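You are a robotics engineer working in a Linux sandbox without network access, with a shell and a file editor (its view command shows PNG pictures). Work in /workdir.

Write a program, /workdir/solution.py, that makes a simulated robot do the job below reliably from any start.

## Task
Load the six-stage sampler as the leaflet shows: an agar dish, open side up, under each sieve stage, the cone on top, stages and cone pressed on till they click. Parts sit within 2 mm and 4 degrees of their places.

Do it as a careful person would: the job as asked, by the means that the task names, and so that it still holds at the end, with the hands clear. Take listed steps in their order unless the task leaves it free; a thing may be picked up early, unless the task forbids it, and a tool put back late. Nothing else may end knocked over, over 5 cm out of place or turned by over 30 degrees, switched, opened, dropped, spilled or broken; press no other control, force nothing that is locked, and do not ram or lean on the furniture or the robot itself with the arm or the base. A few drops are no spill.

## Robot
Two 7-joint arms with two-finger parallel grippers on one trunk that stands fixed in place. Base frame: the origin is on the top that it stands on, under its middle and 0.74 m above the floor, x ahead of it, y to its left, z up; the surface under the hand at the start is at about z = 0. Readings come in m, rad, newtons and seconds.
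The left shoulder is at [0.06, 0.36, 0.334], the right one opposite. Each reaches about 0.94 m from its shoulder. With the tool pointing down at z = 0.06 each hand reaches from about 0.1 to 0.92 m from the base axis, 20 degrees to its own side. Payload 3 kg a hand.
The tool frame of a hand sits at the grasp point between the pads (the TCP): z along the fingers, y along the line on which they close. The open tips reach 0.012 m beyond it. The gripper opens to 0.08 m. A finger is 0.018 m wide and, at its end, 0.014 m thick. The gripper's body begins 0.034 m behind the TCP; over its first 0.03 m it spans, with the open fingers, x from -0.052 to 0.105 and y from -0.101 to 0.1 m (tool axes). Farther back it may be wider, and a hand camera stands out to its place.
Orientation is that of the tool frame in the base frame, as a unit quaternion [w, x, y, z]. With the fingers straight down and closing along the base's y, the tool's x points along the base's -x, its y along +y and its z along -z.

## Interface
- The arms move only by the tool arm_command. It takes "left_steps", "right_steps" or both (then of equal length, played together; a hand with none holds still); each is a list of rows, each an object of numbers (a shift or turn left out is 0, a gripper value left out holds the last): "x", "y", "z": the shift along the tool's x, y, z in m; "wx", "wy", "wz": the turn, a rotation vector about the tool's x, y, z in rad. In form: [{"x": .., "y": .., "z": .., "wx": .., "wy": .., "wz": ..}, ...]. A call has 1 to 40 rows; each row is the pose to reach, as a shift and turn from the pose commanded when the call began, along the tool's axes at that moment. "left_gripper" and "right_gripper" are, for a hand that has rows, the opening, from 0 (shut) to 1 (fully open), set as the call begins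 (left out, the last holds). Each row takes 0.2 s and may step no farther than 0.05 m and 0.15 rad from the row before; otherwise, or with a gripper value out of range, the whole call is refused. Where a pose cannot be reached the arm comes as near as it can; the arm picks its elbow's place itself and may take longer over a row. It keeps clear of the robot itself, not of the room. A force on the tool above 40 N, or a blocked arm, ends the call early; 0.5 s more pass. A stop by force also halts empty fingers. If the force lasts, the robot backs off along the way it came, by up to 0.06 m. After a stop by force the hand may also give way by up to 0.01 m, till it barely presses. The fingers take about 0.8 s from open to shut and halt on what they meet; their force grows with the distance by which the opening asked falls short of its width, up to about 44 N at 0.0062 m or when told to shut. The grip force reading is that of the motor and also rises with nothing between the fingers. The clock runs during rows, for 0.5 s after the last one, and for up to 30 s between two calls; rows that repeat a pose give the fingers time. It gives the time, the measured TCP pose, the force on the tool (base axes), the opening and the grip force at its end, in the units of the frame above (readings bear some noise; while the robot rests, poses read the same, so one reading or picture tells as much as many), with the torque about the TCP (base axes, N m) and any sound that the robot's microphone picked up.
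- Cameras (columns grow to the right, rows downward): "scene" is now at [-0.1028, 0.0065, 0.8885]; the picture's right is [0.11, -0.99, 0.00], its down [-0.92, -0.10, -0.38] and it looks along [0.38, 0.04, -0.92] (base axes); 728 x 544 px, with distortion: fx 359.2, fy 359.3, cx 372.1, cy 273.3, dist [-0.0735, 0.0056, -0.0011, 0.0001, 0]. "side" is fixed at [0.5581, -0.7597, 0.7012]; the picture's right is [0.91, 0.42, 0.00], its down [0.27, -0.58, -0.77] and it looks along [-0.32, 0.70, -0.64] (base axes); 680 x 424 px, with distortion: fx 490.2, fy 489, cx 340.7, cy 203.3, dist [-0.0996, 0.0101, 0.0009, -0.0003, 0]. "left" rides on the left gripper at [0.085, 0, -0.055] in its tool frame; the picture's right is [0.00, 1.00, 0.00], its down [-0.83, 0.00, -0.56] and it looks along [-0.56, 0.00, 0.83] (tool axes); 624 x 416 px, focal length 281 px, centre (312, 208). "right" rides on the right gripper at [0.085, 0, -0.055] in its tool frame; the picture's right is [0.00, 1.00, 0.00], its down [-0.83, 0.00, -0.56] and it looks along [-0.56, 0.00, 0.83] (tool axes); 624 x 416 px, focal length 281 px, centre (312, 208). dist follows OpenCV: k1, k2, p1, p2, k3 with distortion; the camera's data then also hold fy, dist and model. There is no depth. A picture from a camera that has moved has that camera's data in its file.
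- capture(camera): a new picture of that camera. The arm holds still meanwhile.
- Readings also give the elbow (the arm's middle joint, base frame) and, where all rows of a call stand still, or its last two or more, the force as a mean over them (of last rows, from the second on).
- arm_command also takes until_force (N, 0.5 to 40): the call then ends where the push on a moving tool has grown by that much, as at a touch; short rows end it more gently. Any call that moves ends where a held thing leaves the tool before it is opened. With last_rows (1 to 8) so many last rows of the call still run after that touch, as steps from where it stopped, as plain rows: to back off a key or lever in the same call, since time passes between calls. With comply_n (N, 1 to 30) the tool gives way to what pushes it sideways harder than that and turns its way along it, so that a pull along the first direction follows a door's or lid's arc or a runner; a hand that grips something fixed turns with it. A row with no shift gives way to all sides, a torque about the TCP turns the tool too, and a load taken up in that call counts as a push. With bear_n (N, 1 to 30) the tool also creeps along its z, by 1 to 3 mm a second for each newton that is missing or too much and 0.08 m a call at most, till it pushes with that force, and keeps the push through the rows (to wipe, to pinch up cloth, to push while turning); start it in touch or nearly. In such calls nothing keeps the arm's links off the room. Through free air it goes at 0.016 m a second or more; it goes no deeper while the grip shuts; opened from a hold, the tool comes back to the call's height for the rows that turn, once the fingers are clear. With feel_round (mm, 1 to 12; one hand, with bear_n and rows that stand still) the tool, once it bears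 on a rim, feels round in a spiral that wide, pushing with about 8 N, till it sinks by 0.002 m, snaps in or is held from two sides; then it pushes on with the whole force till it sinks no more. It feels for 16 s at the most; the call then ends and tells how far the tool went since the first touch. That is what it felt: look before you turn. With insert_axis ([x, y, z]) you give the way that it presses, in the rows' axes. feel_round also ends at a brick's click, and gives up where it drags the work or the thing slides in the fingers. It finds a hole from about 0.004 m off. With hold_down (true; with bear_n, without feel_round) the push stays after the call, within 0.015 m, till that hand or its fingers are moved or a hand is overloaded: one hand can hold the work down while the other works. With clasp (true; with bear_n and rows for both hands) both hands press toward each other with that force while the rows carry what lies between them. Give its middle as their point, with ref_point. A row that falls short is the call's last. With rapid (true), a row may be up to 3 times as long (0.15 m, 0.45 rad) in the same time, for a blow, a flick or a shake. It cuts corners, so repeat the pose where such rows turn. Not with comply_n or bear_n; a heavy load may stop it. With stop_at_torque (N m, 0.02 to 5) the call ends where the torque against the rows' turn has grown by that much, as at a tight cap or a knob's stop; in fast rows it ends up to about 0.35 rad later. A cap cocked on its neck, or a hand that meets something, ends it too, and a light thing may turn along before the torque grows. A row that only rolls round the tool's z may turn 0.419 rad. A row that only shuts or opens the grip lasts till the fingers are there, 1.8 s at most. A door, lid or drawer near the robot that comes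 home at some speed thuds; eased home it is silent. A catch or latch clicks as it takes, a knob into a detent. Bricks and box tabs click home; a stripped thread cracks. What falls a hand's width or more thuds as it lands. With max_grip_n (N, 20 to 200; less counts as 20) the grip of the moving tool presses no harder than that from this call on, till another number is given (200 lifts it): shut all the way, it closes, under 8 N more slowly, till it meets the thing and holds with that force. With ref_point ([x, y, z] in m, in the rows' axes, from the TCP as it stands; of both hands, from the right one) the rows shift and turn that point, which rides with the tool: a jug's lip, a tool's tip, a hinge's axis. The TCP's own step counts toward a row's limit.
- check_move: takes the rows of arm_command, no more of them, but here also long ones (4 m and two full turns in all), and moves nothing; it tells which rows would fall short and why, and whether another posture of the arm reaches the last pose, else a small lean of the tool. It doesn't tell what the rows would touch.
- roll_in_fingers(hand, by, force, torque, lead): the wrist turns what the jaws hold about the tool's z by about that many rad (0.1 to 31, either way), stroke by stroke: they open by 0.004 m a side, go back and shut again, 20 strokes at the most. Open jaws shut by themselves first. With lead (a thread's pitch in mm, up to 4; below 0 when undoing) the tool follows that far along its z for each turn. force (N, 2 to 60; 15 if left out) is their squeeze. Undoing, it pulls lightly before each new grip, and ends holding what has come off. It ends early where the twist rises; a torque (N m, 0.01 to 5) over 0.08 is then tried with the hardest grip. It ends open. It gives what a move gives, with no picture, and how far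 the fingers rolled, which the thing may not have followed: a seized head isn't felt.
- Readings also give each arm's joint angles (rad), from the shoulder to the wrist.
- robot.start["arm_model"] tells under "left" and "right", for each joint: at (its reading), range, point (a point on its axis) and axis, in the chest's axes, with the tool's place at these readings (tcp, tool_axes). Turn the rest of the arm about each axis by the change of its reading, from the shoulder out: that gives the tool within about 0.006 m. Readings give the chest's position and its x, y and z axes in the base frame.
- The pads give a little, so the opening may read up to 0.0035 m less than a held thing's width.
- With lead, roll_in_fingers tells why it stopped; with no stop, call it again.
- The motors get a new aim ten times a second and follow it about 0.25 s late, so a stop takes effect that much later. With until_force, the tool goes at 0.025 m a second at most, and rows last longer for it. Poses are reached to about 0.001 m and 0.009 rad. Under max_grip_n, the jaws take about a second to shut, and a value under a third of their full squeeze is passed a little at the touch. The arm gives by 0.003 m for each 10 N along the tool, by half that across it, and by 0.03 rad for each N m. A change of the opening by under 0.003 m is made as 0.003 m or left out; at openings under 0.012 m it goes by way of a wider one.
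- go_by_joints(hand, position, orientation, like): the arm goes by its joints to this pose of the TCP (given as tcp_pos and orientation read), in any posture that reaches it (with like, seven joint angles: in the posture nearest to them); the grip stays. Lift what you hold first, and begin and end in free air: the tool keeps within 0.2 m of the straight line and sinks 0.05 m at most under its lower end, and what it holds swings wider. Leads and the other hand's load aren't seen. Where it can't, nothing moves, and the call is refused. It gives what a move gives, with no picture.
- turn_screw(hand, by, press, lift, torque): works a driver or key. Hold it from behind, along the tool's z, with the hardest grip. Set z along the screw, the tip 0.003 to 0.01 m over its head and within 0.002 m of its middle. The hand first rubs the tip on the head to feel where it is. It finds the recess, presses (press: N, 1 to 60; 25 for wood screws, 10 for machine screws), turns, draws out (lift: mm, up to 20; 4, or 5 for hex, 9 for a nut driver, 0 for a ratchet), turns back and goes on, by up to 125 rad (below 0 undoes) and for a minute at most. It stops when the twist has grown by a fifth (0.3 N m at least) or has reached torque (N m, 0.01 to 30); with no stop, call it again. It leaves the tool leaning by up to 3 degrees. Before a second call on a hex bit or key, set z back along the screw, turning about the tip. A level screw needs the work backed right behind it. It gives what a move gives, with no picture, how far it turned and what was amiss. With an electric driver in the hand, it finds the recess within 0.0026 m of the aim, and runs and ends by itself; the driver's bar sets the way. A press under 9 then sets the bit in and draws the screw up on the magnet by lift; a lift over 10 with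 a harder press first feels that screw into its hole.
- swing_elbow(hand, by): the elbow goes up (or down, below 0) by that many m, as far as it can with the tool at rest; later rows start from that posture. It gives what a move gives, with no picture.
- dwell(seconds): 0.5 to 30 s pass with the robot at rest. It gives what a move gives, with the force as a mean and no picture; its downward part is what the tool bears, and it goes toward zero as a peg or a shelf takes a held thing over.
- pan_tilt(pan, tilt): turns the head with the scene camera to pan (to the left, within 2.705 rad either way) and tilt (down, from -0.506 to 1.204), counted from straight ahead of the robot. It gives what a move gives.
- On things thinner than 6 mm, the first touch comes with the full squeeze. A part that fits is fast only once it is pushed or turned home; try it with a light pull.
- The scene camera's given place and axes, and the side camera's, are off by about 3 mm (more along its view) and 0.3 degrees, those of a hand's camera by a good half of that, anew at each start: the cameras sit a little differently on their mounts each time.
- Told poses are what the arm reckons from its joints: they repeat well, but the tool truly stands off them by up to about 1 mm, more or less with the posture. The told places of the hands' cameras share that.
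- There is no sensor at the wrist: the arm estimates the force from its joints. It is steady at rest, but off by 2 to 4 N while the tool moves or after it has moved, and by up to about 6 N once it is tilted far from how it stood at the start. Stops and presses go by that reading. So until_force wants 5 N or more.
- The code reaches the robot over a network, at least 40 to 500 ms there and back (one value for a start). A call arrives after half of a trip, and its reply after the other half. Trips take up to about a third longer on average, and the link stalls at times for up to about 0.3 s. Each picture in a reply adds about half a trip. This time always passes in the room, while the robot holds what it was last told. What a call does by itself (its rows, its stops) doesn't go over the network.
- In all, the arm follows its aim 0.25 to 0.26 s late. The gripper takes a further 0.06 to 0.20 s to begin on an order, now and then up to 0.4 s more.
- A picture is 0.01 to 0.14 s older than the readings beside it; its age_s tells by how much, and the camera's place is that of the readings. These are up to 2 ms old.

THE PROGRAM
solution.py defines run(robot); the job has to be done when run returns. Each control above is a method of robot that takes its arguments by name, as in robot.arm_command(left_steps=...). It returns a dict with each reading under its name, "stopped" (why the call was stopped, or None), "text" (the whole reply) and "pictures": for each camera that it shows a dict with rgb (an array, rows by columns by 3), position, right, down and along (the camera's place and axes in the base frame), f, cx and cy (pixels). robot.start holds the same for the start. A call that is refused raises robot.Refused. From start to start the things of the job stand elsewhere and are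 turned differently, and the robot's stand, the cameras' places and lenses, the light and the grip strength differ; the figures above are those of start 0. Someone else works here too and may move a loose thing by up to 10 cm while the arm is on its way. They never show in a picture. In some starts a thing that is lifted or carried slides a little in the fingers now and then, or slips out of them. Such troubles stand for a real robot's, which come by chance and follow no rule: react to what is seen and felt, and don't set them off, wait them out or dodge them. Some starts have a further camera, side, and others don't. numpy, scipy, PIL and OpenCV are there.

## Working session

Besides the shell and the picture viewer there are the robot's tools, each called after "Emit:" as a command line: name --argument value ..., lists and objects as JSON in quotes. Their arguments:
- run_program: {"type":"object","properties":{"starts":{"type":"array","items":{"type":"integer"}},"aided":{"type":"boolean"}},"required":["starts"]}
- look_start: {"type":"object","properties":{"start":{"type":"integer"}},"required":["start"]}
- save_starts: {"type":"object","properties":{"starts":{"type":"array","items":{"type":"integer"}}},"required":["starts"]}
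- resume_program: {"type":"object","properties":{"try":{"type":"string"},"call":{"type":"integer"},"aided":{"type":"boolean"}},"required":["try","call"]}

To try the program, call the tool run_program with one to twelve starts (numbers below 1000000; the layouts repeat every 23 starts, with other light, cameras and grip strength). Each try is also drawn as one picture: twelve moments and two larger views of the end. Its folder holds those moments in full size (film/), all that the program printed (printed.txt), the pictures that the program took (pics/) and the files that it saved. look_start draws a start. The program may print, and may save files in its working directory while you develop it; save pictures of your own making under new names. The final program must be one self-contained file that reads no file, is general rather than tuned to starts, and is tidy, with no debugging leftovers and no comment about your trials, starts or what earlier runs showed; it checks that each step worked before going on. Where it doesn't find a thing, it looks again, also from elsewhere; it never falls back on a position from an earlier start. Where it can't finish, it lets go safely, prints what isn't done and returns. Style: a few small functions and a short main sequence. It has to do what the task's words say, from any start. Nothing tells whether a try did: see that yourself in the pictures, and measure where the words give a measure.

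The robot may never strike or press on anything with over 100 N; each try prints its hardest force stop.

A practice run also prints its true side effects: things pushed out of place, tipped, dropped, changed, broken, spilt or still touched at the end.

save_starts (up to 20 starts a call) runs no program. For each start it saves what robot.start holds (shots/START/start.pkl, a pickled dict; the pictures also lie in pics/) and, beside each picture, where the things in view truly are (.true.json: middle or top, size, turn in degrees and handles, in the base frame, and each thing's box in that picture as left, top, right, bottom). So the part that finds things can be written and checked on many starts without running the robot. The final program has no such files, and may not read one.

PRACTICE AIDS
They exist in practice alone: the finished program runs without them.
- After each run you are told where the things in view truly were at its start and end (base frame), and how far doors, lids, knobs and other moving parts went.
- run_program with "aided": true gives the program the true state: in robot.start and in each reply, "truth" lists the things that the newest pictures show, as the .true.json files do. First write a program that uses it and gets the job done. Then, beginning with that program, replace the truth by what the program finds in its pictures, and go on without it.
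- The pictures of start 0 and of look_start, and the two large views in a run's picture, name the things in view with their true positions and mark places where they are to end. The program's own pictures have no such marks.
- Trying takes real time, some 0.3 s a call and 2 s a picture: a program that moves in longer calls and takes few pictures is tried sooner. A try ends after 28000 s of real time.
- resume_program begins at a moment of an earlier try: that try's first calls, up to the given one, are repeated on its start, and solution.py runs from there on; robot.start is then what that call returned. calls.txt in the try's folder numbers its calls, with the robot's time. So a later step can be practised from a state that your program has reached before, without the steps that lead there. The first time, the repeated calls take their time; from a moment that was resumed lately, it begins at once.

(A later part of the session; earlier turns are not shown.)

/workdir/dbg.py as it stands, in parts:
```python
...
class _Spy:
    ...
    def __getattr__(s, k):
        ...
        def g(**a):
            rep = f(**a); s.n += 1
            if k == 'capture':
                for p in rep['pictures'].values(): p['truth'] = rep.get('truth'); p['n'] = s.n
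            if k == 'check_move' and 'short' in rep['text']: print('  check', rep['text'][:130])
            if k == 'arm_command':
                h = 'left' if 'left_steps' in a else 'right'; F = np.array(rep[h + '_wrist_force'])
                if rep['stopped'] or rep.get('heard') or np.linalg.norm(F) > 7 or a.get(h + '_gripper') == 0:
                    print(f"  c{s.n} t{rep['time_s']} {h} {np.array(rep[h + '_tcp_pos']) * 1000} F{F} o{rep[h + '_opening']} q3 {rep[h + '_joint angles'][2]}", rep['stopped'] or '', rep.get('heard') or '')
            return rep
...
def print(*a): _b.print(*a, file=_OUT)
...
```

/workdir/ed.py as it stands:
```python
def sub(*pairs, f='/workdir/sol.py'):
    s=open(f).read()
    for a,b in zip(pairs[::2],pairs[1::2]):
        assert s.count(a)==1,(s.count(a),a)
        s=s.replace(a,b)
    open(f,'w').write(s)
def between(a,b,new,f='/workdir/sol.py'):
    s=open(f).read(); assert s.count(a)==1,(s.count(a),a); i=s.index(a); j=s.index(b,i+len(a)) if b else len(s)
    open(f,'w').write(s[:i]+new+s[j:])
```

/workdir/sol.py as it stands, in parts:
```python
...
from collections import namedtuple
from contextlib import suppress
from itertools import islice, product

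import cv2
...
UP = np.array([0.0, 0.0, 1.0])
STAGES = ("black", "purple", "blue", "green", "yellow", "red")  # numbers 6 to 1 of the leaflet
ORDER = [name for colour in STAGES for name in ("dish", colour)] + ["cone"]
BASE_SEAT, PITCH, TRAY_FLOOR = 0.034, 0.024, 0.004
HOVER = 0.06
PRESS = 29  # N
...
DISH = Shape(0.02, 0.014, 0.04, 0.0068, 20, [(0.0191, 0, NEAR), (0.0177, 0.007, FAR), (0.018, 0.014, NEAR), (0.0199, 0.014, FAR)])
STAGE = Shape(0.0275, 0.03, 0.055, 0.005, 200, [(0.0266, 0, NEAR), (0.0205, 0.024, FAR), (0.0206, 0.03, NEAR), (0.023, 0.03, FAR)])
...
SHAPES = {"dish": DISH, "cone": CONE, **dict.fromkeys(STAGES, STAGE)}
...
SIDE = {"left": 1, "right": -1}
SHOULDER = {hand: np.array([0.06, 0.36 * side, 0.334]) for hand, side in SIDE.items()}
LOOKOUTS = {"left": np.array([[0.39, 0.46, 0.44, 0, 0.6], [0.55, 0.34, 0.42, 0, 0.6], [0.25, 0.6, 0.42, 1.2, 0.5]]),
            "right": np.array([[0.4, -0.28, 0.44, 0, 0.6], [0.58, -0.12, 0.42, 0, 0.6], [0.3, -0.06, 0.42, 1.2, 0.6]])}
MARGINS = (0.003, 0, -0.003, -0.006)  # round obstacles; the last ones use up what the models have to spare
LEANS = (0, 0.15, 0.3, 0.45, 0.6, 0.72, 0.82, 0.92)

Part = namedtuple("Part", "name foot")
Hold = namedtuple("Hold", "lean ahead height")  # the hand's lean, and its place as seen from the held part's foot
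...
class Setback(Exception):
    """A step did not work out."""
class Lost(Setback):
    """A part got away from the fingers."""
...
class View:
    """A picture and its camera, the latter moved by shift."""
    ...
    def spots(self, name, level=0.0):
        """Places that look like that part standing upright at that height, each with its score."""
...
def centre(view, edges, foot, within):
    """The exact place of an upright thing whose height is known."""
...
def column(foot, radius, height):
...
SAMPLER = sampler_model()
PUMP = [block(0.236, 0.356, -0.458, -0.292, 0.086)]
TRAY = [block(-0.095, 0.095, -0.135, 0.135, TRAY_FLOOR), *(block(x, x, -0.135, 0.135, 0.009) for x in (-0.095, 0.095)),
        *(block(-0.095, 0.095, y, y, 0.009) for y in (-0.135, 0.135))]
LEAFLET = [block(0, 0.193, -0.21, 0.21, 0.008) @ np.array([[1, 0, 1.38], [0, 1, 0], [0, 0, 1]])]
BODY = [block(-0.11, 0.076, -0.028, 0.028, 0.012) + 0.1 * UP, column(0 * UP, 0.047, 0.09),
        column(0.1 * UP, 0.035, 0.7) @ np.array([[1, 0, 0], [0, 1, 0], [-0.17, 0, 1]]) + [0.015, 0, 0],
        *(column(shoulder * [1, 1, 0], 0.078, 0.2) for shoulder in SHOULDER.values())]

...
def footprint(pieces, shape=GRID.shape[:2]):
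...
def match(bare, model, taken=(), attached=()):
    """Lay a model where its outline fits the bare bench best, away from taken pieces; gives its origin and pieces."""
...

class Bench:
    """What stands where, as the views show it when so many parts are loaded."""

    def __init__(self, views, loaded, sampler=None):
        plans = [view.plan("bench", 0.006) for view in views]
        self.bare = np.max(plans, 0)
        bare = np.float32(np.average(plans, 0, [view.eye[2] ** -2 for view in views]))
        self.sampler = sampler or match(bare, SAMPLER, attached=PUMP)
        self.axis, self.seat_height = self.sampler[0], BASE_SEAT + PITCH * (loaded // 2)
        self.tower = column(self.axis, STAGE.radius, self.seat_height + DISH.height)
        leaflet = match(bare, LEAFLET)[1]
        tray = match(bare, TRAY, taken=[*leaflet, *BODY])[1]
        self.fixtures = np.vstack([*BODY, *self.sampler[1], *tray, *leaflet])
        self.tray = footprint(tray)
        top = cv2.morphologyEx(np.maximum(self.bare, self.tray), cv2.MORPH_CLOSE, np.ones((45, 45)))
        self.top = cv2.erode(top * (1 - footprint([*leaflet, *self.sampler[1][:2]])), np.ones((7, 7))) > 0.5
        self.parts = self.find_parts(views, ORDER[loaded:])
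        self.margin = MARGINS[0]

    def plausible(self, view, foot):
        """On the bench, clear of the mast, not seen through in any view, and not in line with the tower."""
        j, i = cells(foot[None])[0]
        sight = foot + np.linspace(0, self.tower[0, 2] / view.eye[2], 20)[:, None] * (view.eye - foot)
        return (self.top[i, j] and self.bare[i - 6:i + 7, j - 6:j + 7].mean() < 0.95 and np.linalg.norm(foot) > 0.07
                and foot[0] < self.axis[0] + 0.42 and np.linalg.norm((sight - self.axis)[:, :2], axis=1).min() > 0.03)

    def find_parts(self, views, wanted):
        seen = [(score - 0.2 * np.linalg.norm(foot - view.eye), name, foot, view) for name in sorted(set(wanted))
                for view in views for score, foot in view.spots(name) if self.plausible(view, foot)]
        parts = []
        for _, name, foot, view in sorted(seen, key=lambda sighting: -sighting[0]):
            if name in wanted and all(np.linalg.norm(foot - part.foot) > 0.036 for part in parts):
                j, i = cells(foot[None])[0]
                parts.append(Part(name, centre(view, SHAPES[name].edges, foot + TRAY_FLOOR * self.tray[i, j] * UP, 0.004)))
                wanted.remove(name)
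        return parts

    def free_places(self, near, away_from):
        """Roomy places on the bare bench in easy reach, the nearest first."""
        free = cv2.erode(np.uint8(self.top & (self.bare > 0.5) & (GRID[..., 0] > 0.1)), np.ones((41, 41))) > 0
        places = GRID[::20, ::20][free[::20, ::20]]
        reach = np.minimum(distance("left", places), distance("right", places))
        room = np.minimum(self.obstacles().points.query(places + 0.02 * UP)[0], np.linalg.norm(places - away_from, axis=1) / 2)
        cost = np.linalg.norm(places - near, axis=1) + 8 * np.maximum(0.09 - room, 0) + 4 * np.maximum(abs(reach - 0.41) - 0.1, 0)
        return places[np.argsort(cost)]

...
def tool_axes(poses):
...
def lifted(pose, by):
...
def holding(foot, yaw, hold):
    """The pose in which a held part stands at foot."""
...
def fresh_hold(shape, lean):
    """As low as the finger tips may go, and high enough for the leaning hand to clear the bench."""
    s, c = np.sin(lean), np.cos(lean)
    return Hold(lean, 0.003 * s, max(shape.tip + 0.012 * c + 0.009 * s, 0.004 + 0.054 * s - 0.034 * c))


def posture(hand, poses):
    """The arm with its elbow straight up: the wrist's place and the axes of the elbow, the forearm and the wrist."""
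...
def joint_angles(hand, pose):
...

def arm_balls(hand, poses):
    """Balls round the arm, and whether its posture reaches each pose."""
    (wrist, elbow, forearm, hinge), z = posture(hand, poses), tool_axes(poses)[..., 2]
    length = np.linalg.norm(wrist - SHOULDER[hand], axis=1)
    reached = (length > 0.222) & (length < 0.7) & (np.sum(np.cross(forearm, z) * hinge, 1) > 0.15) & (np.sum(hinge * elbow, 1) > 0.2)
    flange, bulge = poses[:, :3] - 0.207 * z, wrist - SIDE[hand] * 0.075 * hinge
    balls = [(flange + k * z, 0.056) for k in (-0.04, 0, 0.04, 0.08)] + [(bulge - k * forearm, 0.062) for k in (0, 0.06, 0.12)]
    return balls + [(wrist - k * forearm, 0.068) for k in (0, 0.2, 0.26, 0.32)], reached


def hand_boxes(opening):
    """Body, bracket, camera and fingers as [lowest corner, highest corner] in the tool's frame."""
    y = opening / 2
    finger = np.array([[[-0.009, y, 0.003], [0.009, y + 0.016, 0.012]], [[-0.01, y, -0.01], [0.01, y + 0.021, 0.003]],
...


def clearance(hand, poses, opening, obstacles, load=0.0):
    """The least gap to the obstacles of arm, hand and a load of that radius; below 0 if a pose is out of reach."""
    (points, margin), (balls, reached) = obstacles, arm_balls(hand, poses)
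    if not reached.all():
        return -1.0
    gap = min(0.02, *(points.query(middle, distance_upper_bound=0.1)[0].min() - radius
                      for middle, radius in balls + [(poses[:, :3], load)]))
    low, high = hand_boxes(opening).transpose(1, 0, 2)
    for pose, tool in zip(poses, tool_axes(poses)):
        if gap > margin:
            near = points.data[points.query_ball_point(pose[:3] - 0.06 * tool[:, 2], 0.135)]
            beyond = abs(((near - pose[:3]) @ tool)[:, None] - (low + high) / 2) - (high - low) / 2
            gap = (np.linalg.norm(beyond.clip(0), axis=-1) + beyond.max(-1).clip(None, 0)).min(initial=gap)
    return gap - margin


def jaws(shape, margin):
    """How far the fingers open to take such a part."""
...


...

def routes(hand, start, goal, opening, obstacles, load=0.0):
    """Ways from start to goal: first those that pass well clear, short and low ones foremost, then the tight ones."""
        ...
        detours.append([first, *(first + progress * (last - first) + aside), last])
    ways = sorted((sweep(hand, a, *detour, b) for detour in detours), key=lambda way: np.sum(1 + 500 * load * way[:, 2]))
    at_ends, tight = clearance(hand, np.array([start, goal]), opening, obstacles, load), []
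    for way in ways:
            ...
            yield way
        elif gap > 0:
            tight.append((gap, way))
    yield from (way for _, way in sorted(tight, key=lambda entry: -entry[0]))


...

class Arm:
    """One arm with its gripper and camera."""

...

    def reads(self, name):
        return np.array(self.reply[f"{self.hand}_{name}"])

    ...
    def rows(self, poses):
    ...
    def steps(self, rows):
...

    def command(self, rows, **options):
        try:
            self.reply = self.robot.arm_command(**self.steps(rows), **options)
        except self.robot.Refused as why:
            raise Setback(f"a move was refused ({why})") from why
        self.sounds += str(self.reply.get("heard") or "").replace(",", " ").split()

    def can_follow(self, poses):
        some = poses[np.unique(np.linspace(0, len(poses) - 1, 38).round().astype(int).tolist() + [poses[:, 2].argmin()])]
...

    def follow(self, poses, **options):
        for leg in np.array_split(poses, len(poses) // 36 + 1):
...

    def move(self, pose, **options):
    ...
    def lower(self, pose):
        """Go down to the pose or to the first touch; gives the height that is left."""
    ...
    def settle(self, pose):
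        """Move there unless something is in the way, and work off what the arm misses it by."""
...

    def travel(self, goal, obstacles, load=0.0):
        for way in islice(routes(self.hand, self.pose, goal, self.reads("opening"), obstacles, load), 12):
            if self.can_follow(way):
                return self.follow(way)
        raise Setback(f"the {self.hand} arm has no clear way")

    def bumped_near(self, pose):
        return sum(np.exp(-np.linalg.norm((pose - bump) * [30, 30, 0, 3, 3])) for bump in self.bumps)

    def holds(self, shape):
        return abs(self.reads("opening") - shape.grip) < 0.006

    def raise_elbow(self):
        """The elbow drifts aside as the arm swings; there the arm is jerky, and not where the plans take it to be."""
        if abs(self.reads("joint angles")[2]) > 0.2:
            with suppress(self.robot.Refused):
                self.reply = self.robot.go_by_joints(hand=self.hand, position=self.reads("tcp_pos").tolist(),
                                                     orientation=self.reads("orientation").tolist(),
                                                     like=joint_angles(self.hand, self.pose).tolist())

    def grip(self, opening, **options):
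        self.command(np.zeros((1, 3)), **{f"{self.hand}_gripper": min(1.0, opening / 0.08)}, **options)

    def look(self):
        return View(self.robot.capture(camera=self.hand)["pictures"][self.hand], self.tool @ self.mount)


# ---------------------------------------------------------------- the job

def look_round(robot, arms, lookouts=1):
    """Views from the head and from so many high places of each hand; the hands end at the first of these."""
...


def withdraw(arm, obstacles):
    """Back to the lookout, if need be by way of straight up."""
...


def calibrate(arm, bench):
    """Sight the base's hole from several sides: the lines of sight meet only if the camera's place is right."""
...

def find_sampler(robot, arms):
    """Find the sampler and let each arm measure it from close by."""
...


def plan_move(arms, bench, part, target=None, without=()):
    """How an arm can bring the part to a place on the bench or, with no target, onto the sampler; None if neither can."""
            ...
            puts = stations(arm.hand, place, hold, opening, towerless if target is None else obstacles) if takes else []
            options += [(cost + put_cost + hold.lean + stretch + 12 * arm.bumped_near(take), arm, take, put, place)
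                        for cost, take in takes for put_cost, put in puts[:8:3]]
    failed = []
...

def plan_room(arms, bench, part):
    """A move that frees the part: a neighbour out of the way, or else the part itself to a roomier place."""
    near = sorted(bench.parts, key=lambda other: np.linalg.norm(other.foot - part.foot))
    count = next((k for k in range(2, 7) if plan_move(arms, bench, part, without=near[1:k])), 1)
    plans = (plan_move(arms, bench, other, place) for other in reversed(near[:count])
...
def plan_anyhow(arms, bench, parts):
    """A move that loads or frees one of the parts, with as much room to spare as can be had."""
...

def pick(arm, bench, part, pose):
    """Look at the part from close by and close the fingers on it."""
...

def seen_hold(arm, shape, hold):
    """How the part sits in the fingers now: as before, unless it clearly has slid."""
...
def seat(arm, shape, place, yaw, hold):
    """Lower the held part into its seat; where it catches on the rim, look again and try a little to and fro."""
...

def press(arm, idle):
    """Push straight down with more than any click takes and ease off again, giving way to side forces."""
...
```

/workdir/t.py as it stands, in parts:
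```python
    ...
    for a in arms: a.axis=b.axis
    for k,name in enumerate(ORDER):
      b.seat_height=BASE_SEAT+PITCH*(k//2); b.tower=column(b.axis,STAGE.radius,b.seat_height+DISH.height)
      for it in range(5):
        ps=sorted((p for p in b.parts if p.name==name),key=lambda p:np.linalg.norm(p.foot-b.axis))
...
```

```bash
cd /workdir && cp sol.py sol_v2.py && cat > e1.py <<'E'
from ed import *
sub('from contextlib import suppress\n','from contextlib import suppress\nfrom copy import copy\n',
'MARGINS = (0.003, 0, -0.003, -0.006)  # round obstacles; the last ones use up what the models have to spare',
'MARGINS = (0.003, 0, -0.003, -0.006)  # round obstacles; below 0, the fingers may brush them',
'LEANS = (0, 0.15, 0.3, 0.45, 0.6, 0.72, 0.82, 0.92)','LEANS = (-0.3, -0.15, 0, 0.15, 0.3, 0.45, 0.6, 0.72, 0.82, 0.92)',
'column(0.1 * UP, 0.035, 0.7)','column(0.1 * UP, 0.022, 0.7)',
'''        *(column(shoulder * [1, 1, 0], 0.078, 0.2) for shoulder in SHOULDER.values())]''',
'''        *(column(shoulder * [1, 1, 0], *size) for shoulder in SHOULDER.values() for size in ((0.082, 0.14), (0.07, 0.2)))]''',
'''    s, c = np.sin(lean), np.cos(lean)
    return Hold(lean, 0.003 * s, max(shape.tip + 0.012 * c + 0.009 * s, 0.004 + 0.054 * s - 0.034 * c))''',
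'''    s, c = np.sin(lean), np.cos(lean)
    return Hold(lean, 0.003 * s, max(shape.tip + 0.012 * c + 0.009 * abs(s), 0.004 + 0.054 * s - 0.034 * c))''')
between('class Bench:','    def plausible','''class Bench:
    """What stands where, as the views show it when so many parts are loaded."""

    def __init__(self, views, loaded=0, sampler=None, misses=()):
        plans = [view.plan("bench", 0.006) for view in views]
        self.bare = np.max(plans, 0)
        bare = np.float32(np.average(plans, 0, [view.eye[2] ** -2 for view in views]))
        self.sampler = sampler or match(bare, SAMPLER, attached=PUMP)
        self.axis, self.loaded, self.margin = self.sampler[0], loaded, MARGINS[0]
        leaflet = match(bare, LEAFLET)[1]
        tray = match(bare, TRAY, taken=[*leaflet, *BODY])[1]
        self.fixtures = np.vstack([*BODY, *self.sampler[1], *tray, *leaflet])
        self.tray = footprint(tray)
        top = cv2.morphologyEx(np.maximum(self.bare, self.tray), cv2.MORPH_CLOSE, np.ones((45, 45)))
        self.top = cv2.erode(top * (1 - footprint([*leaflet, *self.sampler[1][:2]])), np.ones((7, 7))) > 0.5
        self.parts = self.find_parts(views, ORDER[loaded:], misses)

    @property
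    def seat_height(self):
        return BASE_SEAT + PITCH * (self.loaded // 2)

    @property
    def tower(self):
        return column(self.axis, STAGE.radius, self.seat_height + DISH.height)

''')
between('    def find_parts','        parts = []','''    def find_parts(self, views, wanted, misses):
        """The best sightings of the wanted parts; those where a close look has found nothing count for less."""
        seen = [(score - 0.2 * np.linalg.norm(foot - view.eye) - 0.3 * sum(np.linalg.norm(foot - miss) < 0.02 for miss in misses),
                 name, foot, view)
                for name in sorted(set(wanted)) for view in views for score, foot in view.spots(name) if self.plausible(view, foot)]
''')
sub('''    def free_places(''','''    def at_turn_of(self, part):
        """The bench with nothing loose but that part, and the tower as high as it may be when the part is due."""
        later = copy(self)
        later.parts, later.loaded = [part], len(ORDER) - 1 - ORDER[::-1].index(part.name)
        return later

    def free_places(''')
between('def arm_balls','def hand_boxes','''def arm_balls(hand, poses):
    """Balls round the arm, and the least reach that its joints have to spare."""
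    (wrist, elbow, forearm, hinge), z = posture(hand, poses), tool_axes(poses)[..., 2]
    length, bend = np.linalg.norm(wrist - SHOULDER[hand], axis=1), np.sum(np.cross(forearm, z) * hinge, 1)
    spare = np.min([0.4 * (length - 0.195), 0.71 - length, 0.1 * (bend - 0.1), 0.1 * (np.sum(hinge * elbow, 1) - 0.15)])
    flange, bulge = poses[:, :3] - 0.207 * z, wrist - SIDE[hand] * 0.075 * hinge
    balls = [(flange + k * z, 0.056) for k in (-0.04, 0, 0.04, 0.08)] + [(bulge - k * forearm, 0.062) for k in (0, 0.06, 0.12)]
    return balls + [(wrist - k * forearm, 0.068) for k in (0, 0.2, 0.26, 0.32)], spare


''')
between('def clearance','def jaws','''def clearance(hand, poses, opening, obstacles, load=0.0):
    """The least gap beyond the margin that arm, hand and a load of that radius keep; below 0 if a pose is out of reach."""
    (points, margin), (balls, spare) = obstacles, arm_balls(hand, poses)
    margins = np.repeat([max(margin, 0), margin], [3, 6])
    gap = min(0.02, spare, *(points.query(middle, distance_upper_bound=0.1)[0].min() - radius
                             for middle, radius in balls + [(poses[:, :3], load)])) - margins[0]
    low, high = hand_boxes(opening).transpose(1, 0, 2)
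    for pose, tool in zip(poses, tool_axes(poses)):
        if gap > -LEEWAY:
            near = points.data[points.query_ball_point(pose[:3] - 0.06 * tool[:, 2], 0.135)]
            beyond = abs(((near - pose[:3]) @ tool)[:, None] - (low + high) / 2) - (high - low) / 2
            gap = (np.linalg.norm(beyond.clip(0), axis=-1) + beyond.max(-1).clip(None, 0) - margins).min(initial=gap)
    return gap


''')
sub('LEANS = (','LEEWAY = 0.004  # by which a way may turn out tighter than it was planned\nLEANS = (',
'''def routes(hand, start, goal, opening, obstacles, load=0.0):''','''def routes(hand, start, goal, opening, obstacles, load=0.0, leeway=0.0):''',
'        elif gap > 0:\n','        elif gap > -leeway:\n')
between('class Arm:','    def reads','''class Rig:
    """The robot, and what it has found out."""

    def __init__(self, robot):
        self.robot = robot
        self.arms = [Arm(self, hand) for hand in SIDE]
        self.sampler = None  # its axis and its pieces
        self.clicks = 0  # joints heard to snap shut, less those heard to pop open
        self.misses = []  # places where a close look did not find the part

    def call(self, control, **arguments):
        try:
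            reply = getattr(self.robot, control)(**arguments)
        except self.robot.Refused as why:
            raise Setback(f"a move was refused ({why})") from why
        heard = str(reply.get("heard"))
        self.clicks += heard.count("snap") - heard.count("pop")
        return reply

    def look(self, camera, shift=0.0):
        return View(self.call("capture", camera=camera)["pictures"][camera], shift)

    def survey(self, lookouts=1, loaded=0):
        """The bench as seen from the head and from so many high places of each hand; the hands end at the first of these."""
        views = []
        for arm in self.arms:
            for lookout in LOOKOUTS[arm.hand][lookouts - 1::-1]:
                if np.linalg.norm(arm.pose - lookout) > 0.05:
                    arm.move(lookout, **{f"{arm.hand}_gripper": 1.0})
                views.append(arm.look())
            arm.raise_elbow()
        return Bench([*views, self.look("scene")], loaded, self.sampler, self.misses)


class Arm:
    """One arm with its gripper and camera."""

    def __init__(self, rig, hand):
        self.rig, self.hand, self.reply = rig, hand, rig.robot.start
        self.mount = np.zeros(3)  # how far the camera sits from its told place, in the tool's frame
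        self.axis = None  # where this arm finds the sampler's axis
        self.letdowns = []  # poses in which taking a part failed

''')
between('    def command','    def follow','''    def command(self, rows, **options):
        self.reply = self.rig.call("arm_command", **self.steps(rows), **options)

    def can_follow(self, poses):
        some = poses[np.unique(np.linspace(0, len(poses) - 1, 38).round().astype(int).tolist() + [poses[:, 2].argmin()])]
        return "fall short" not in self.rig.call("check_move", **self.steps(self.rows(some)))["text"]

''')
between('    def travel','# ---------------------------------------------------------------- the job','''    def travel(self, goal, obstacles, load=0.0):
        for way in islice(routes(self.hand, self.pose, goal, self.reads("opening"), obstacles, load, LEEWAY), 30):
            if self.can_follow(way):
                return self.follow(way)
        raise Setback(f"the {self.hand} arm has no clear way")

    def failed_near(self, pose):
        return sum(np.exp(-np.linalg.norm((pose - other) * [30, 30, 0, 3, 3])) for other in self.letdowns)

    def holds(self, shape):
        return abs(self.reads("opening") - shape.grip) < 0.006

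    def raise_elbow(self):
        """The elbow drifts aside as the arm swings, and there the arm is jerky. In small steps, the hand stays put."""
        place = dict(hand=self.hand, position=self.reads("tcp_pos").tolist(), orientation=self.reads("orientation").tolist())
        now, upright = self.reads("joint angles"), joint_angles(self.hand, self.pose)
        with suppress(Setback):
            for angles in np.linspace(now, upright, round(abs(upright - now).max() / 0.45) + 1)[1:]:
                self.reply = self.rig.call("go_by_joints", **place, like=angles.tolist())

    def grip(self, opening, **options):
        self.command(np.zeros((1, 3)), **{f"{self.hand}_gripper": min(1.0, opening / 0.08)}, **options)

    def look(self):
        return self.rig.look(self.hand, self.tool @ self.mount)


''')
between('def look_round','def withdraw','')
between('def find_sampler','def plan_move','''def find_sampler(rig):
    """Find the sampler and let each arm measure it from close by."""
    rig.call("pan_tilt", pan=0.15, tilt=1.15)
    for arm in rig.arms:
        arm.move(np.r_[arm.pose[0] - 0.03, arm.pose[1], 0.45, arm.pose[3:]])
        arm.move(LOOKOUTS[arm.hand][0])
    for lookouts in (1, 2, 3):
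        bench = rig.survey(lookouts)
        with suppress(Setback):
            for arm in rig.arms:
                if arm.axis is None:
                    calibrate(arm, bench)
            axis = np.mean([arm.axis for arm in rig.arms], 0)
            return axis, [piece + axis - bench.axis for piece in bench.sampler[1]]
    raise Setback("the sampler's base was not found")


''')
sub('''            options += [(cost + put_cost + hold.lean + stretch + 12 * arm.bumped_near(take), arm, take, put, place)
''','''            options += [(cost + put_cost + max(hold.lean, -6 * hold.lean) + stretch + 12 * arm.failed_near(take), arm, take, put, place)
''','for k in range(2, 7) if','for k in range(1, 7) if')
between('def pick(','def seen_hold','''def in_sight(view, part):
    return any(np.linalg.norm((foot - part.foot)[:2]) < 0.014 for _, foot in view.spots(part.name, part.foot[2]))


def pick(arm, bench, part, pose):
    """Look at the part from close by and close the fingers on it."""
    shape = SHAPES[part.name]
    arm.letdowns.append(pose)
    arm.grip(jaws(shape, bench.margin))
    arm.travel(lifted(pose, HOVER), bench.obstacles([part]))
    view = arm.look()
    if not in_sight(view, part):
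        arm.rig.misses.append(part.foot)
        raise Setback("it is not where it was looked for")
    pose = holding(centre(view, shape.edges, part.foot, 0.014), pose[3], fresh_hold(shape, pose[4]))
    arm.move(lifted(pose, 0.04))
    arm.settle(pose)
    arm.grip(0, max_grip_n=shape.squeeze)
    if not arm.holds(shape):
        raise Setback("the fingers did not close on it")
    arm.letdowns.pop()


''')
between('def press(','','''def press(arm, idle, joints):
    """Push straight down till so many joints have clicked and ease off again, giving way to side forces."""
    depth = arm.pose[2] - 0.006
    for goal, sign in ((PRESS, 1), (4, -1)):
        for _ in range(16):
            force = arm.reads("wrist_force") - idle
            if sign * (goal - force[2]) < 0 or (sign > 0 and (arm.pose[2] < depth or (arm.rig.clicks >= joints and force[2] > 12))):
                break
            step = np.r_[0.00013 * force[:2], -sign * np.clip(0.0003 * abs(goal - force[2]), 0.001, 0.002)]
            arm.command(np.outer([0.25, 0.5, 0.75, 1], step @ arm.tool))
            if arm.reply["stopped"]:
                break
        arm.command(np.zeros((2, 3)))


def fasten(arm, shape, idle, joints):
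    """Press till the part, and any joint below that pops open meanwhile, has clicked and stays so with the fingers off."""
    for attempt in range(4):
        if attempt:
            arm.grip(0, max_grip_n=shape.squeeze)
        press(arm, idle, joints)
        arm.grip(shape.grip + 0.011)
        if arm.rig.clicks >= joints:
            return


def let_go(arm, shape):
    arm.grip(max(arm.reads("opening"), shape.grip + 0.011))
    arm.move(lifted(arm.pose, HOVER))


def set_down(arm, shape, place, yaw, hold, obstacles):
    """Stand the held part at that place on the bench, or else right below."""
    try:
        arm.travel(lifted(holding(place, yaw, hold), HOVER), obstacles, shape.height + 0.016)
        pose = holding(place, yaw, seen_hold(arm, shape, hold))
        arm.move(lifted(pose, 0.02))
        arm.lower(pose)
    except Setback:
        if arm.holds(shape):
            arm.lower(lifted(arm.pose, hold.height - arm.pose[2]))
        raise


def put_on(arm, shape, place, yaw, hold, obstacles):
    """Put the held part on the sampler."""
    arm.travel(lifted(holding(place, yaw, hold), HOVER), obstacles, shape.height + 0.016)
    arm.raise_elbow()
    idle = arm.reads("wrist_force")
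    seat(arm, shape, place, yaw, hold)
    if shape is not DISH:
        fasten(arm, shape, idle, 1 + round((place[2] - BASE_SEAT) / PITCH))


def carry_out(plan, bench):
    """Make the move; whatever comes of it, the hand ends empty at its lookout."""
    arm, part, take, target, yaw = plan
    shape, obstacles = SHAPES[part.name], bench.obstacles([part])
    hold = fresh_hold(shape, take[4])
    try:
        pick(arm, bench, part, take)
        with suppress(Setback):
            arm.move(lifted(arm.pose, HOVER))
        if target[2] < BASE_SEAT:
            return set_down(arm, shape, target, yaw, hold, obstacles)
        try:
            put_on(arm, shape, target, yaw, hold, obstacles)
        except Setback as why:
            arm.command(np.zeros((2, 3)))
            if not arm.holds(shape):
                raise Lost("it left the fingers") from why
            set_down(arm, shape, part.foot, take[3], hold, obstacles)
            raise
    finally:
        with suppress(Setback):
            let_go(arm, shape)
        withdraw(arm, obstacles)


def free_cramped_parts(rig):
    """Move parts that the growing tower would cut off to roomier places."""
    for _ in range(8):
        bench = rig.survey()
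        cramped = (part for part in bench.parts if not plan_move(rig.arms, bench.at_turn_of(part), part))
        plan = next(filter(None, (plan_room(rig.arms, bench, part) for part in cramped)), None)
        if not plan:
            return
        with suppress(Setback):
            carry_out(plan, bench)


def next_move(rig, loaded, on_tower):
    """Look and plan; where that gives no easy move, look from more places and try harder. Gives the plan and the bench."""
    for lookouts in (1, 3):
        bench = rig.survey(lookouts, loaded)
        parts = [Part(ORDER[loaded], bench.axis + (bench.seat_height + 0.002) * UP)] * on_tower
        parts += sorted((part for part in bench.parts if part.name == ORDER[loaded]),
                        key=lambda part: np.linalg.norm(part.foot - bench.axis))
        for plan in filter(None, (plan_move(rig.arms, bench, part) for part in parts)):
            return plan, bench
    return plan_anyhow(rig.arms, bench, parts), bench


def load_next(rig, loaded):
    """Bring the next part of the leaflet onto the sampler. A part that got away is first looked for on the tower."""
    on_tower = False
    for _ in range(14):
        plan, bench = next_move(rig, loaded, on_tower)
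        try:
            carry_out(plan, bench)
            if plan.target[2] >= BASE_SEAT:
                return
        except Setback as why:
            print(f"Another try with the {plan.part.name} part: {why}.")
            on_tower = isinstance(why, Lost)
    raise Setback("it failed too often")


def run(robot):
    rig, loaded = Rig(robot), 0
    try:
        rig.sampler = find_sampler(rig)
        free_cramped_parts(rig)
        for loaded in range(len(ORDER)):
            load_next(rig, loaded)
        print(f"The sampler is loaded; {rig.clicks} of its {len(STAGES) + 1} joints have clicked.")
    except Setback as why:
        print(f"Not loaded: {', '.join(ORDER[loaded:])}; {why}.")
''')
sub('''            if k == 'arm_command':''','''            if k != 'arm_command' and rep.get('heard'): print('HEARD in', k, rep['heard'])
            if k == 'go_by_joints': print(f"  j{s.n} t{rep['time_s']}", np.array(rep[a['hand'] + '_joint angles']), rep['stopped'] or '')
            if k == 'arm_command':''',"rep['stopped'] or '', rep.get('heard') or '')","(rep['stopped'] or '')[11:85], '|', rep.get('heard') or '')",f='dbg.py')
sub('bumped_near','failed_near',"      b.seat_height=BASE_SEAT+PITCH*(k//2); b.tower=column(b.axis,STAGE.radius,b.seat_height+DISH.height)\n","      b.loaded=k\n",
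"    for k,name in enumerate(ORDER):",'''    for it in range(8):
        cramped = (part for part in b.parts if not plan_move(arms, b.at_turn_of(part), part))
        r = next(filter(None, (plan_room(arms, b, part) for part in cramped)), None)
        if not r: break
        p=r.part; b.parts=[q for q in b.parts if q is not p]+[Part(p.name,r.target)]; line+=f'<{r.arm.hand[0]}{r.take[4]*10:.0f} {p.name} {p.foot[:2]}->{r.target[:2]}>'
    for k,name in enumerate(ORDER):''',f='t.py')
E
python3 e1.py && python3 off.py >/dev/null && (python3 t.py 0 1 2 3 4 5 6 7 8 9 10 > /tmp/t1 & python3 t.py 11 12 13 14 15 16 17 18 19 20 21 22 > /tmp/t2; wait; cat /tmp/t1 /tmp/t2)
```

```text
Still running in the background as job /tmp/bash_jobs.1000/8cdf41ffe8ba (pid 3551).
```

```bash
cat /tmp/t1 /tmp/t2; cat /tmp/bash_jobs.1000/8cdf41ffe8ba/stderr
```

```text
0  l4 l3 l2 l4[blue [0.29 0.39]->[0.34 0.5 ]] l9 l0 l3 r3 r0 l4 l7 r9 r2 l2 38
1  l2 l2 r2 r2 l2 l7 r3 r0 l2 r0 r0 l4 l2 34
2  l3 l4 r3 l9 l3 l3 r0 l3 r2 l3 r2 l8 l2 27
3 <l2 dish [ 0.32 -0.08]->[0.18 0.02]> l2 l3 l0 r0 r2 r0 r2 l2 r3 r3 l4 l3 l0 36
4  r2 l2 r0 l3 r0 r0 r3 l3 r8 r0 r2 r2 l2 30
5  l4 l2 r2 l2 r9 l2 r0 l3 r0 l3 l-3(g-3) l6 l0 60
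6  l2 l3 r4 r-3 r2 l2 r2 r0 r3 l3 l0 r0 l0 29
7  l2 l2 l9 l2 l2 l3 r3 l0 l0 l2 l6(g4) l0 l2 31
8  l2 r2 l0 l2 l2 l3 l9 l3 r2 l0 r3 l3 l2 33
9  l2 l2 r0 l3 l0 l2 r3 l7 l9 l2 r4 r9 r0 30
10  l2 l3 r2 r0 r0 l2 l9 l6 l6 l2 r3 l3 l2 31
11  r0 l2 l9 r0 r4 l3 l4 l2 r3 r0 r2 r2 l7 34
12  l2 l4 l6(g5) r3 l0 l2 l4 l2 l6 r0 r3 l2 l0 30
13  l2 l2 r3 l2 r2 r0 l6 l6 l2 l6 r3 r-2 r3 31
14  l2 l3 r3 l3 r0 l2 r7 l2 r3 l9 r2 l3 l2 29
15  l4 l3 r3 r2 l0 l7 l-3 l3 l6 l3 r3 r0 r2 29
16  l3 l3 r0 r-2 r2 l6 r0 l3 l4 l4 l6 l4 l2 26
17  l3 l4 r3 l3 r3 l3 l9 l3 r2 r-3 l7(g4) l3 l2 29
18  r9 l7 l2 r0 r0 l3 r3 r0 r4 r2 r3 l2 l2 30
19  l2 l2 r9 l2 l0 l3 r4 r0 r2 r2 r9 l6 r2 31
20  l3 l3 r0 l3 r0 l3 r3 l3 r3 l6 l9 l3 l3 29
21  l3 r0 l9 l2 r0 l3 r2 l6 l0 l3 r9 r2 l2 31
22  l2 r2 l9 l8 r0 l3 r9 l3 r4 l3(g5) r6 r0 NONE[cone [0.06 0.22]] 183
```

```bash
cd /workdir && cat > e1.py <<'E'
from ed import *
sub('''    """The least gap beyond the margin that arm, hand and a load of that radius keep; below 0 if a pose is out of reach."""''',
'''    """The least gap beyond the margin that arm, hand and a load hanging so deep keep; below 0 if a pose is out of reach."""''',
'''    gap = min(0.02, spare, *(points.query(middle, distance_upper_bound=0.1)[0].min() - radius
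                             for middle, radius in balls + [(poses[:, :3], load)])) - margins[0]''',
'''    balls += [(poses[:, :3] + (0.018 - load) * UP, 0.042)] if load else []
    gap = min(0.02, spare, *(points.query(middle, distance_upper_bound=0.1)[0].min() - r for middle, r in balls)) - margins[0]''',
'500 * load * way[:, 2]','25 * bool(load) * way[:, 2]')
s=open('sol.py').read().replace('shape.height + 0.016','hold.height').replace('''    opening, load = jaws(shape, bench.margin), hold.height
''','''    opening, load = jaws(shape, bench.margin), fresh_hold(shape, 0.6).height
'''); open('sol.py','w').write(s)
E
python3 e1.py;  (python3 t.py 22 > /tmp/t1 & python3 t.py 0 2 3 > /tmp/t2; wait; cat /tmp/t1 /tmp/t2)
```

```text
22  l2 r2 l9 l8 r0 l3 r9 l3 r4 l3(g5) r6 r0 l8 27
0  l4 l3 l2 l4[blue [0.29 0.39]->[0.34 0.5 ]] l9 l0 l3 r3 r0 l4 l7 r9 r2 l2 33
2  l3 l4 r3 l9 l3 l3 r0 l3 r2 l3 r2 l8 l2 24
3 <l2 dish [ 0.32 -0.08]->[0.18 0.02]> l2 l3 l0 r0 r2 r0 r2 l2 r3 r3 l4 l3 l0 35
```

```bash
cd /workdir && python3 - <<'E'
from ed import *
sub('len(ORDER) - 1 - ORDER[::-1].index(part.name)','len(ORDER) + 1 - ORDER[::-1].index(part.name)','and the tower as high as it may be when the part is due.','and the tower a little higher than when the part is due.')
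E
cat sol.py dbg.py > solution.py
```

```text
(no output)
```

Emit:
run_program --starts '[0,2,5,6,22,11]' --aided true

```text
start 0: the program ran to its end; ended at 940 s after 660 calls; force stops 0; side effects: none; picture: runs/019_start0/film.png
truly, at the start (base frame, m): small agar dish middle [0.448, -0.236, 0.007], turned 49.0 degrees; small agar dish middle [0.304, -0.222, 0.011], turned 42.0 degrees; small agar dish middle [0.353, -0.066, 0.007], turned 83.0 degrees; small agar dish middle [0.282, -0.089, 0.007], turned 124.0 degrees; small agar dish middle [0.419, -0.134, 0.007], turned 15.0 degrees; small agar dish middle [0.166, -0.45, 0.007], turned -10.0 degrees; sieve stage middle [0.387, 0.303, 0.015], turned -7.0 degrees; sieve stage middle [0.191, 0.393, 0.015], turned -44.0 degrees; sieve stage middle [0.291, 0.393, 0.015], turned -162.0 degrees; sieve stage middle [0.192, 0.147, 0.015], turned -74.0 degrees; sieve stage middle [0.007, 0.207, 0.015], turned 27.0 degrees; sieve stage middle [0.361, 0.169, 0.015], turned -158.0 degrees; inlet cone middle [0.351, 0.065, 0.026], turned -91.0 degrees; leaflet middle [0.584, 0.122, 0.133], turned -88.0 degrees; dish tray middle [0.312, -0.252, 0.005], turned -86.0 degrees
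truly, at the end (base frame, m): small agar dish middle [0.224, -0.002, 0.137], turned 161.0 degrees; small agar dish middle [0.224, -0.003, 0.113], turned 109.0 degrees; small agar dish middle [0.224, -0.003, 0.065], turned 99.0 degrees; small agar dish middle [0.223, -0.002, 0.041], turned -175.0 degrees; small agar dish middle [0.224, -0.003, 0.089], turned -57.0 degrees; small agar dish middle [0.224, -0.002, 0.161], turned 97.0 degrees; sieve stage middle [0.224, -0.003, 0.049], turned -49.0 degrees; sieve stage middle [0.224, -0.003, 0.073], turned -124.0 degrees; sieve stage middle [0.224, -0.003, 0.097], turned 124.0 degrees; sieve stage middle [0.224, -0.003, 0.121], turned -83.0 degrees; sieve stage middle [0.224, -0.003, 0.145], turned 35.0 degrees; sieve stage middle [0.224, -0.003, 0.169], turned -165.0 degrees; inlet cone middle [0.224, -0.003, 0.204], turned -132.0 degrees; dish tray middle [0.312, -0.252, 0.005], turned -86.0 degrees
seen_hold SLID [2.37 0.52 5.83]
Another try with the black part: it left the fingers.
Another try with the black part: it is not where it was looked for.
plan_room for purple: blue
Another try with the dish part: it left the fingers.
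Another try with the dish part: it is not where it was looked for.
Another try with the cone part: it left the fingers.
Another try with the cone part: it is not where it was looked for.
The sampler is loaded; 7 of its 7 joints have clicked.
END [] 13 [1. 1.]

start 2: the program ran to its end; ended at 272 s after 444 calls; force stops 0; side effects: none; picture: runs/019_start2/film.png
truly, at the start (base frame, m): small agar dish middle [0.101, 0.149, 0.007], turned 157.0 degrees; small agar dish middle [0.386, -0.173, 0.011], turned -48.0 degrees; small agar dish middle [0.308, -0.028, 0.011], turned 156.0 degrees; small agar dish middle [0.316, 0.288, 0.007], turned 159.0 degrees; small agar dish middle [0.424, 0.199, 0.007], turned 163.0 degrees; small agar dish middle [0.125, 0.073, 0.007], turned -37.0 degrees; sieve stage middle [0.259, 0.453, 0.015], turned 29.0 degrees; sieve stage middle [0.128, 0.249, 0.015], turned 98.0 degrees; sieve stage middle [0.222, 0.574, 0.015], turned 114.0 degrees; sieve stage middle [0.376, 0.442, 0.015], turned 131.0 degrees; sieve stage middle [0.34, 0.576, 0.015], turned -73.0 degrees; sieve stage middle [0.213, 0.363, 0.015], turned -96.0 degrees; inlet cone middle [0.428, 0.314, 0.026], turned -96.0 degrees; leaflet middle [0.588, 0.346, 0.133], turned -82.0 degrees
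truly, at the end (base frame, m): small agar dish middle [0.248, 0.166, 0.065], turned 176.0 degrees; small agar dish middle [0.386, -0.173, 0.011], turned -48.0 degrees; small agar dish middle [0.308, -0.028, 0.011], turned 156.0 degrees; small agar dish middle [0.248, 0.166, 0.041], turned 113.0 degrees; small agar dish middle [0.424, 0.199, 0.007], turned 163.0 degrees; small agar dish middle [0.125, 0.073, 0.007], turned -37.0 degrees; sieve stage middle [0.248, 0.166, 0.049], turned -24.0 degrees; sieve stage middle [0.128, 0.249, 0.015], turned 98.0 degrees; sieve stage middle [0.222, 0.574, 0.015], turned 114.0 degrees; sieve stage middle [0.376, 0.442, 0.015], turned 131.0 degrees; sieve stage middle [0.34, 0.576, 0.015], turned -73.0 degrees; sieve stage middle [0.213, 0.363, 0.015], turned -96.0 degrees; inlet cone middle [0.428, 0.314, 0.026], turned -96.0 degrees; leaflet middle [0.588, 0.346, 0.133], turned -82.0 degrees
plan_room for purple: None
plan_room for purple: None
plan_room for purple: None
plan_room for purple: None
plan_room for purple: None
Not loaded: purple, dish, blue, dish, green, dish, yellow, dish, red, cone; it is out of reach.
END [('d', -6, 0), ('d', -6, 0), ('d', -10, 0), ('d', -10, 0), ('t', -10, 0), ('t', -10, 0), ('t', -10, 0), ('t', -10, 0), ('t', -10, 0), ('c', -10, 0

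start 5: the program ran to its end; ended at 1454 s after 801 calls; force stops 9, the hardest at 118 N; side effects: none; picture: runs/019_start5/film.png
truly, at the start (base frame, m): small agar dish middle [0.278, 0.319, 0.007], turned -110.0 degrees; small agar dish middle [0.383, -0.008, 0.011], turned 177.0 degrees; small agar dish middle [0.189, 0.07, 0.007], turned 49.0 degrees; small agar dish middle [0.515, 0.044, 0.007], turned -38.0 degrees; small agar dish middle [0.621, -0.028, 0.007], turned 123.0 degrees; small agar dish middle [0.505, -0.033, 0.007], turned -176.0 degrees; sieve stage middle [0.44, 0.406, 0.015], turned -22.0 degrees; sieve stage middle [0.416, 0.09, 0.015], turned 1.0 degrees; sieve stage middle [0.474, 0.569, 0.015], turned 126.0 degrees; sieve stage middle [0.245, 0.619, 0.015], turned 18.0 degrees; sieve stage middle [0.338, 0.509, 0.015], turned -154.0 degrees; sieve stage middle [0.257, 0.405, 0.015], turned -155.0 degrees; inlet cone middle [0.497, 0.287, 0.026], turned -109.0 degrees; leaflet middle [0.669, 0.293, 0.133], turned -92.0 degrees; dish tray middle [0.35, -0.111, 0.005], turned -98.0 degrees
truly, at the end (base frame, m): small agar dish middle [0.303, 0.192, 0.041], turned -108.0 degrees; small agar dish middle [0.304, 0.192, 0.089], turned 136.0 degrees; small agar dish middle [0.304, 0.192, 0.113], turned 3.0 degrees; small agar dish middle [0.621, -0.028, 0.007], turned 123.0 degrees; small agar dish middle [0.303, 0.192, 0.137], turned -94.0 degrees; sieve stage middle [0.303, 0.192, 0.049], turned -37.0 degrees; sieve stage middle [0.303, 0.192, 0.073], turned 3.0 degrees; sieve stage middle [0.303, 0.192, 0.097], turned 64.0 degrees; sieve stage middle [0.303, 0.192, 0.121], turned -71.0 degrees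; sieve stage middle [0.303, 0.192, 0.145], turned 143.0 degrees; sieve stage middle [0.257, 0.405, 0.015], turned -155.0 degrees; inlet cone middle [0.497, 0.287, 0.026], turned -109.0 degrees
the dish part: the left arm did not arrive (stopped in row 2 (left hand): the force on the tool changed by as much as was asked; the 
plan_room for dish: None
plan_room for dish: None
plan_room for dish: None
Another try with the dish part: the left arm did not arrive (stopped in row 29 (left hand): the force on the tool passed its limit at 60 N (the readin
plan_room for dish: None
plan_room for dish: None
plan_room for dish: None
Another try with the dish part: the left arm did not arrive (stopped in row 2 (left hand): the force on the tool changed by as much as was asked; the 
Not loaded: dish, red, cone; it failed too often.
END [('d', -10, 0), ('t', -10, 0), ('c', -10, 0)] 12 [364. 433.]

start 6: the program ran to its end; ended at 912 s after 580 calls; force stops 0; side effects: none; picture: runs/019_start6/film.png
truly, at the start (base frame, m): small agar dish middle [0.371, 0.016, 0.007], turned 132.0 degrees; small agar dish middle [0.335, -0.22, 0.011], turned -86.0 degrees; small agar dish middle [0.242, -0.131, 0.011], turned -89.0 degrees; small agar dish middle [0.431, -0.152, 0.007], turned 173.0 degrees; small agar dish middle [0.157, 0.012, 0.007], turned -35.0 degrees; small agar dish middle [0.445, -0.263, 0.007], turned -147.0 degrees; sieve stage middle [0.249, 0.525, 0.015], turned 109.0 degrees; sieve stage middle [0.157, 0.261, 0.015], turned 127.0 degrees; sieve stage middle [0.467, 0.408, 0.015], turned 0.0 degrees; sieve stage middle [0.279, 0.244, 0.015], turned -97.0 degrees; sieve stage middle [0.357, 0.519, 0.015], turned 149.0 degrees;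 sieve stage middle [0.172, 0.156, 0.015], turned 4.0 degrees; inlet cone middle [0.474, 0.177, 0.026], turned 28.0 degrees; leaflet middle [0.65, 0.236, 0.133], turned -92.0 degrees
truly, at the end (base frame, m): small agar dish middle [0.285, 0.118, 0.041], turned 133.0 degrees; small agar dish middle [0.284, 0.118, 0.137], turned -26.0 degrees; small agar dish middle [0.285, 0.117, 0.089], turned -25.0 degrees; small agar dish middle [0.284, 0.117, 0.113], turned -134.0 degrees; small agar dish middle [0.285, 0.117, 0.065], turned -42.0 degrees; small agar dish middle [0.285, 0.118, 0.161], turned -178.0 degrees; sieve stage middle [0.285, 0.117, 0.049], turned 30.0 degrees; sieve stage middle [0.285, 0.117, 0.073], turned 116.0 degrees; sieve stage middle [0.285, 0.117, 0.097], turned -54.0 degrees; sieve stage middle [0.285, 0.117, 0.121], turned -94.0 degrees; sieve stage middle [0.285, 0.117, 0.145], turned 73.0 degrees; sieve stage middle [0.285, 0.117, 0.169], turned 59.0 degrees; inlet cone middle [0.285, 0.117, 0.204], turned 4.0 degrees
plan_room for purple: red
seen_hold SLID [-8.77 -0.94 -0.78]
The sampler is loaded; 7 of its 7 joints have clicked.
END [] 13 [1. 1.]

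start 22: the program ran to its end; ended at 738 s after 590 calls; force stops 0; side effects: none; picture: runs/019_start22/film.png
truly, at the start (base frame, m): small agar dish middle [0.311, -0.048, 0.007], turned 123.0 degrees; small agar dish middle [0.25, -0.433, 0.007], turned 133.0 degrees; small agar dish middle [0.503, -0.081, 0.007], turned 89.0 degrees; small agar dish middle [0.377, 0.078, 0.007], turned -172.0 degrees; small agar dish middle [0.06, -0.084, 0.007], turned 117.0 degrees; small agar dish middle [0.312, -0.159, 0.011], turned -81.0 degrees; sieve stage middle [0.283, 0.115, 0.015], turned 19.0 degrees; sieve stage middle [0.215, 0.376, 0.015], turned 82.0 degrees; sieve stage middle [0.327, 0.203, 0.015], turned -172.0 degrees; sieve stage middle [0.37, 0.299, 0.015], turned -119.0 degrees; sieve stage middle [0.089, 0.119, 0.015], turned -160.0 degrees; sieve stage middle [0.22, 0.288, 0.015], turned -34.0 degrees; inlet cone middle [0.06, 0.224, 0.026], turned 30.0 degrees; leaflet middle [0.544, 0.188, 0.133], turned -84.0 degrees; dish tray middle [0.268, -0.23, 0.005], turned -87.0 degrees
truly, at the end (base frame, m): small agar dish middle [0.186, 0.021, 0.041], turned 155.0 degrees; small agar dish middle [0.187, 0.022, 0.161], turned -137.0 degrees; small agar dish middle [0.187, 0.022, 0.137], turned 97.0 degrees; small agar dish middle [0.187, 0.022, 0.089], turned -129.0 degrees; small agar dish middle [0.187, 0.021, 0.065], turned 95.0 degrees; small agar dish middle [0.186, 0.022, 0.113], turned -5.0 degrees; sieve stage middle [0.186, 0.022, 0.049], turned 9.0 degrees; sieve stage middle [0.186, 0.022, 0.073], turned -18.0 degrees; sieve stage middle [0.186, 0.022, 0.097], turned 147.0 degrees; sieve stage middle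 [0.186, 0.022, 0.121], turned 173.0 degrees; sieve stage middle [0.186, 0.022, 0.145], turned -96.0 degrees; sieve stage middle [0.186, 0.022, 0.169], turned -84.0 degrees; inlet cone middle [0.186, 0.022, 0.204], turned 38.0 degrees
seen_hold SLID [-11.88   0.61  -2.01]
The sampler is loaded; 6 of its 7 joints have clicked.
END [] 13 [1. 1.]

start 11: the program ran to its end; ended at 495 s after 389 calls; force stops 0; side effects: none; picture: runs/019_start11/film.png
truly, at the start (base frame, m): small agar dish middle [0.403, 0.012, 0.007], turned -148.0 degrees; small agar dish middle [0.117, 0.001, 0.007], turned 45.0 degrees; small agar dish middle [0.499, -0.185, 0.007], turned -73.0 degrees; small agar dish middle [0.331, -0.14, 0.011], turned -86.0 degrees; small agar dish middle [0.379, -0.243, 0.011], turned -91.0 degrees; small agar dish middle [0.417, -0.366, 0.007], turned 159.0 degrees; sieve stage middle [0.468, 0.308, 0.015], turned 91.0 degrees; sieve stage middle [0.37, 0.176, 0.015], turned -63.0 degrees; sieve stage middle [0.379, 0.288, 0.015], turned -85.0 degrees; sieve stage middle [0.47, 0.183, 0.015], turned -170.0 degrees; sieve stage middle [0.201, 0.219, 0.015], turned -122.0 degrees; sieve stage middle [0.183, 0.1, 0.015], turned -116.0 degrees; inlet cone middle [0.234, 0.341, 0.026], turned -164.0 degrees; leaflet middle [0.649, 0.168, 0.133], turned -86.0 degrees; dish tray middle [0.361, -0.18, 0.005], turned -93.0 degrees
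truly, at the end (base frame, m): small agar dish middle [0.305, 0.078, 0.041], turned -140.0 degrees; small agar dish middle [0.304, 0.079, 0.065], turned 56.0 degrees; small agar dish middle [0.305, 0.078, 0.113], turned -71.0 degrees; small agar dish middle [0.305, 0.078, 0.089], turned -21.0 degrees; small agar dish middle [0.379, -0.243, 0.011], turned -91.0 degrees; small agar dish middle [0.417, -0.366, 0.007], turned 159.0 degrees; sieve stage middle [0.305, 0.078, 0.049], turned 41.0 degrees; sieve stage middle [0.305, 0.078, 0.073], turned -133.0 degrees; sieve stage middle [0.305, 0.078, 0.097], turned -121.0 degrees; sieve stage middle [0.463, 0.225, 0.015], turned -157.0 degrees; sieve stage middle [0.201, 0.219, 0.015], turned -122.0 degrees; sieve stage middle [0.183, 0.1, 0.015], turned -116.0 degrees; inlet cone middle [0.234, 0.341, 0.026], turned -164.0 degrees
Another try with the dish part: it left the fingers.
Another try with the dish part: it is not where it was looked for.
Another try with the green part: it left the fingers.
Another try with the green part: it is not where it was looked for.
Not loaded: green, dish, yellow, dish, red, cone; it is nowhere to be seen standing upright.
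END [('d', -6, 0), ('d', -10, 0), ('t', -10, 180), ('t', -10, 0), ('t', -10, 0), ('c', -10, 0)] 13 [280. 707.]
```

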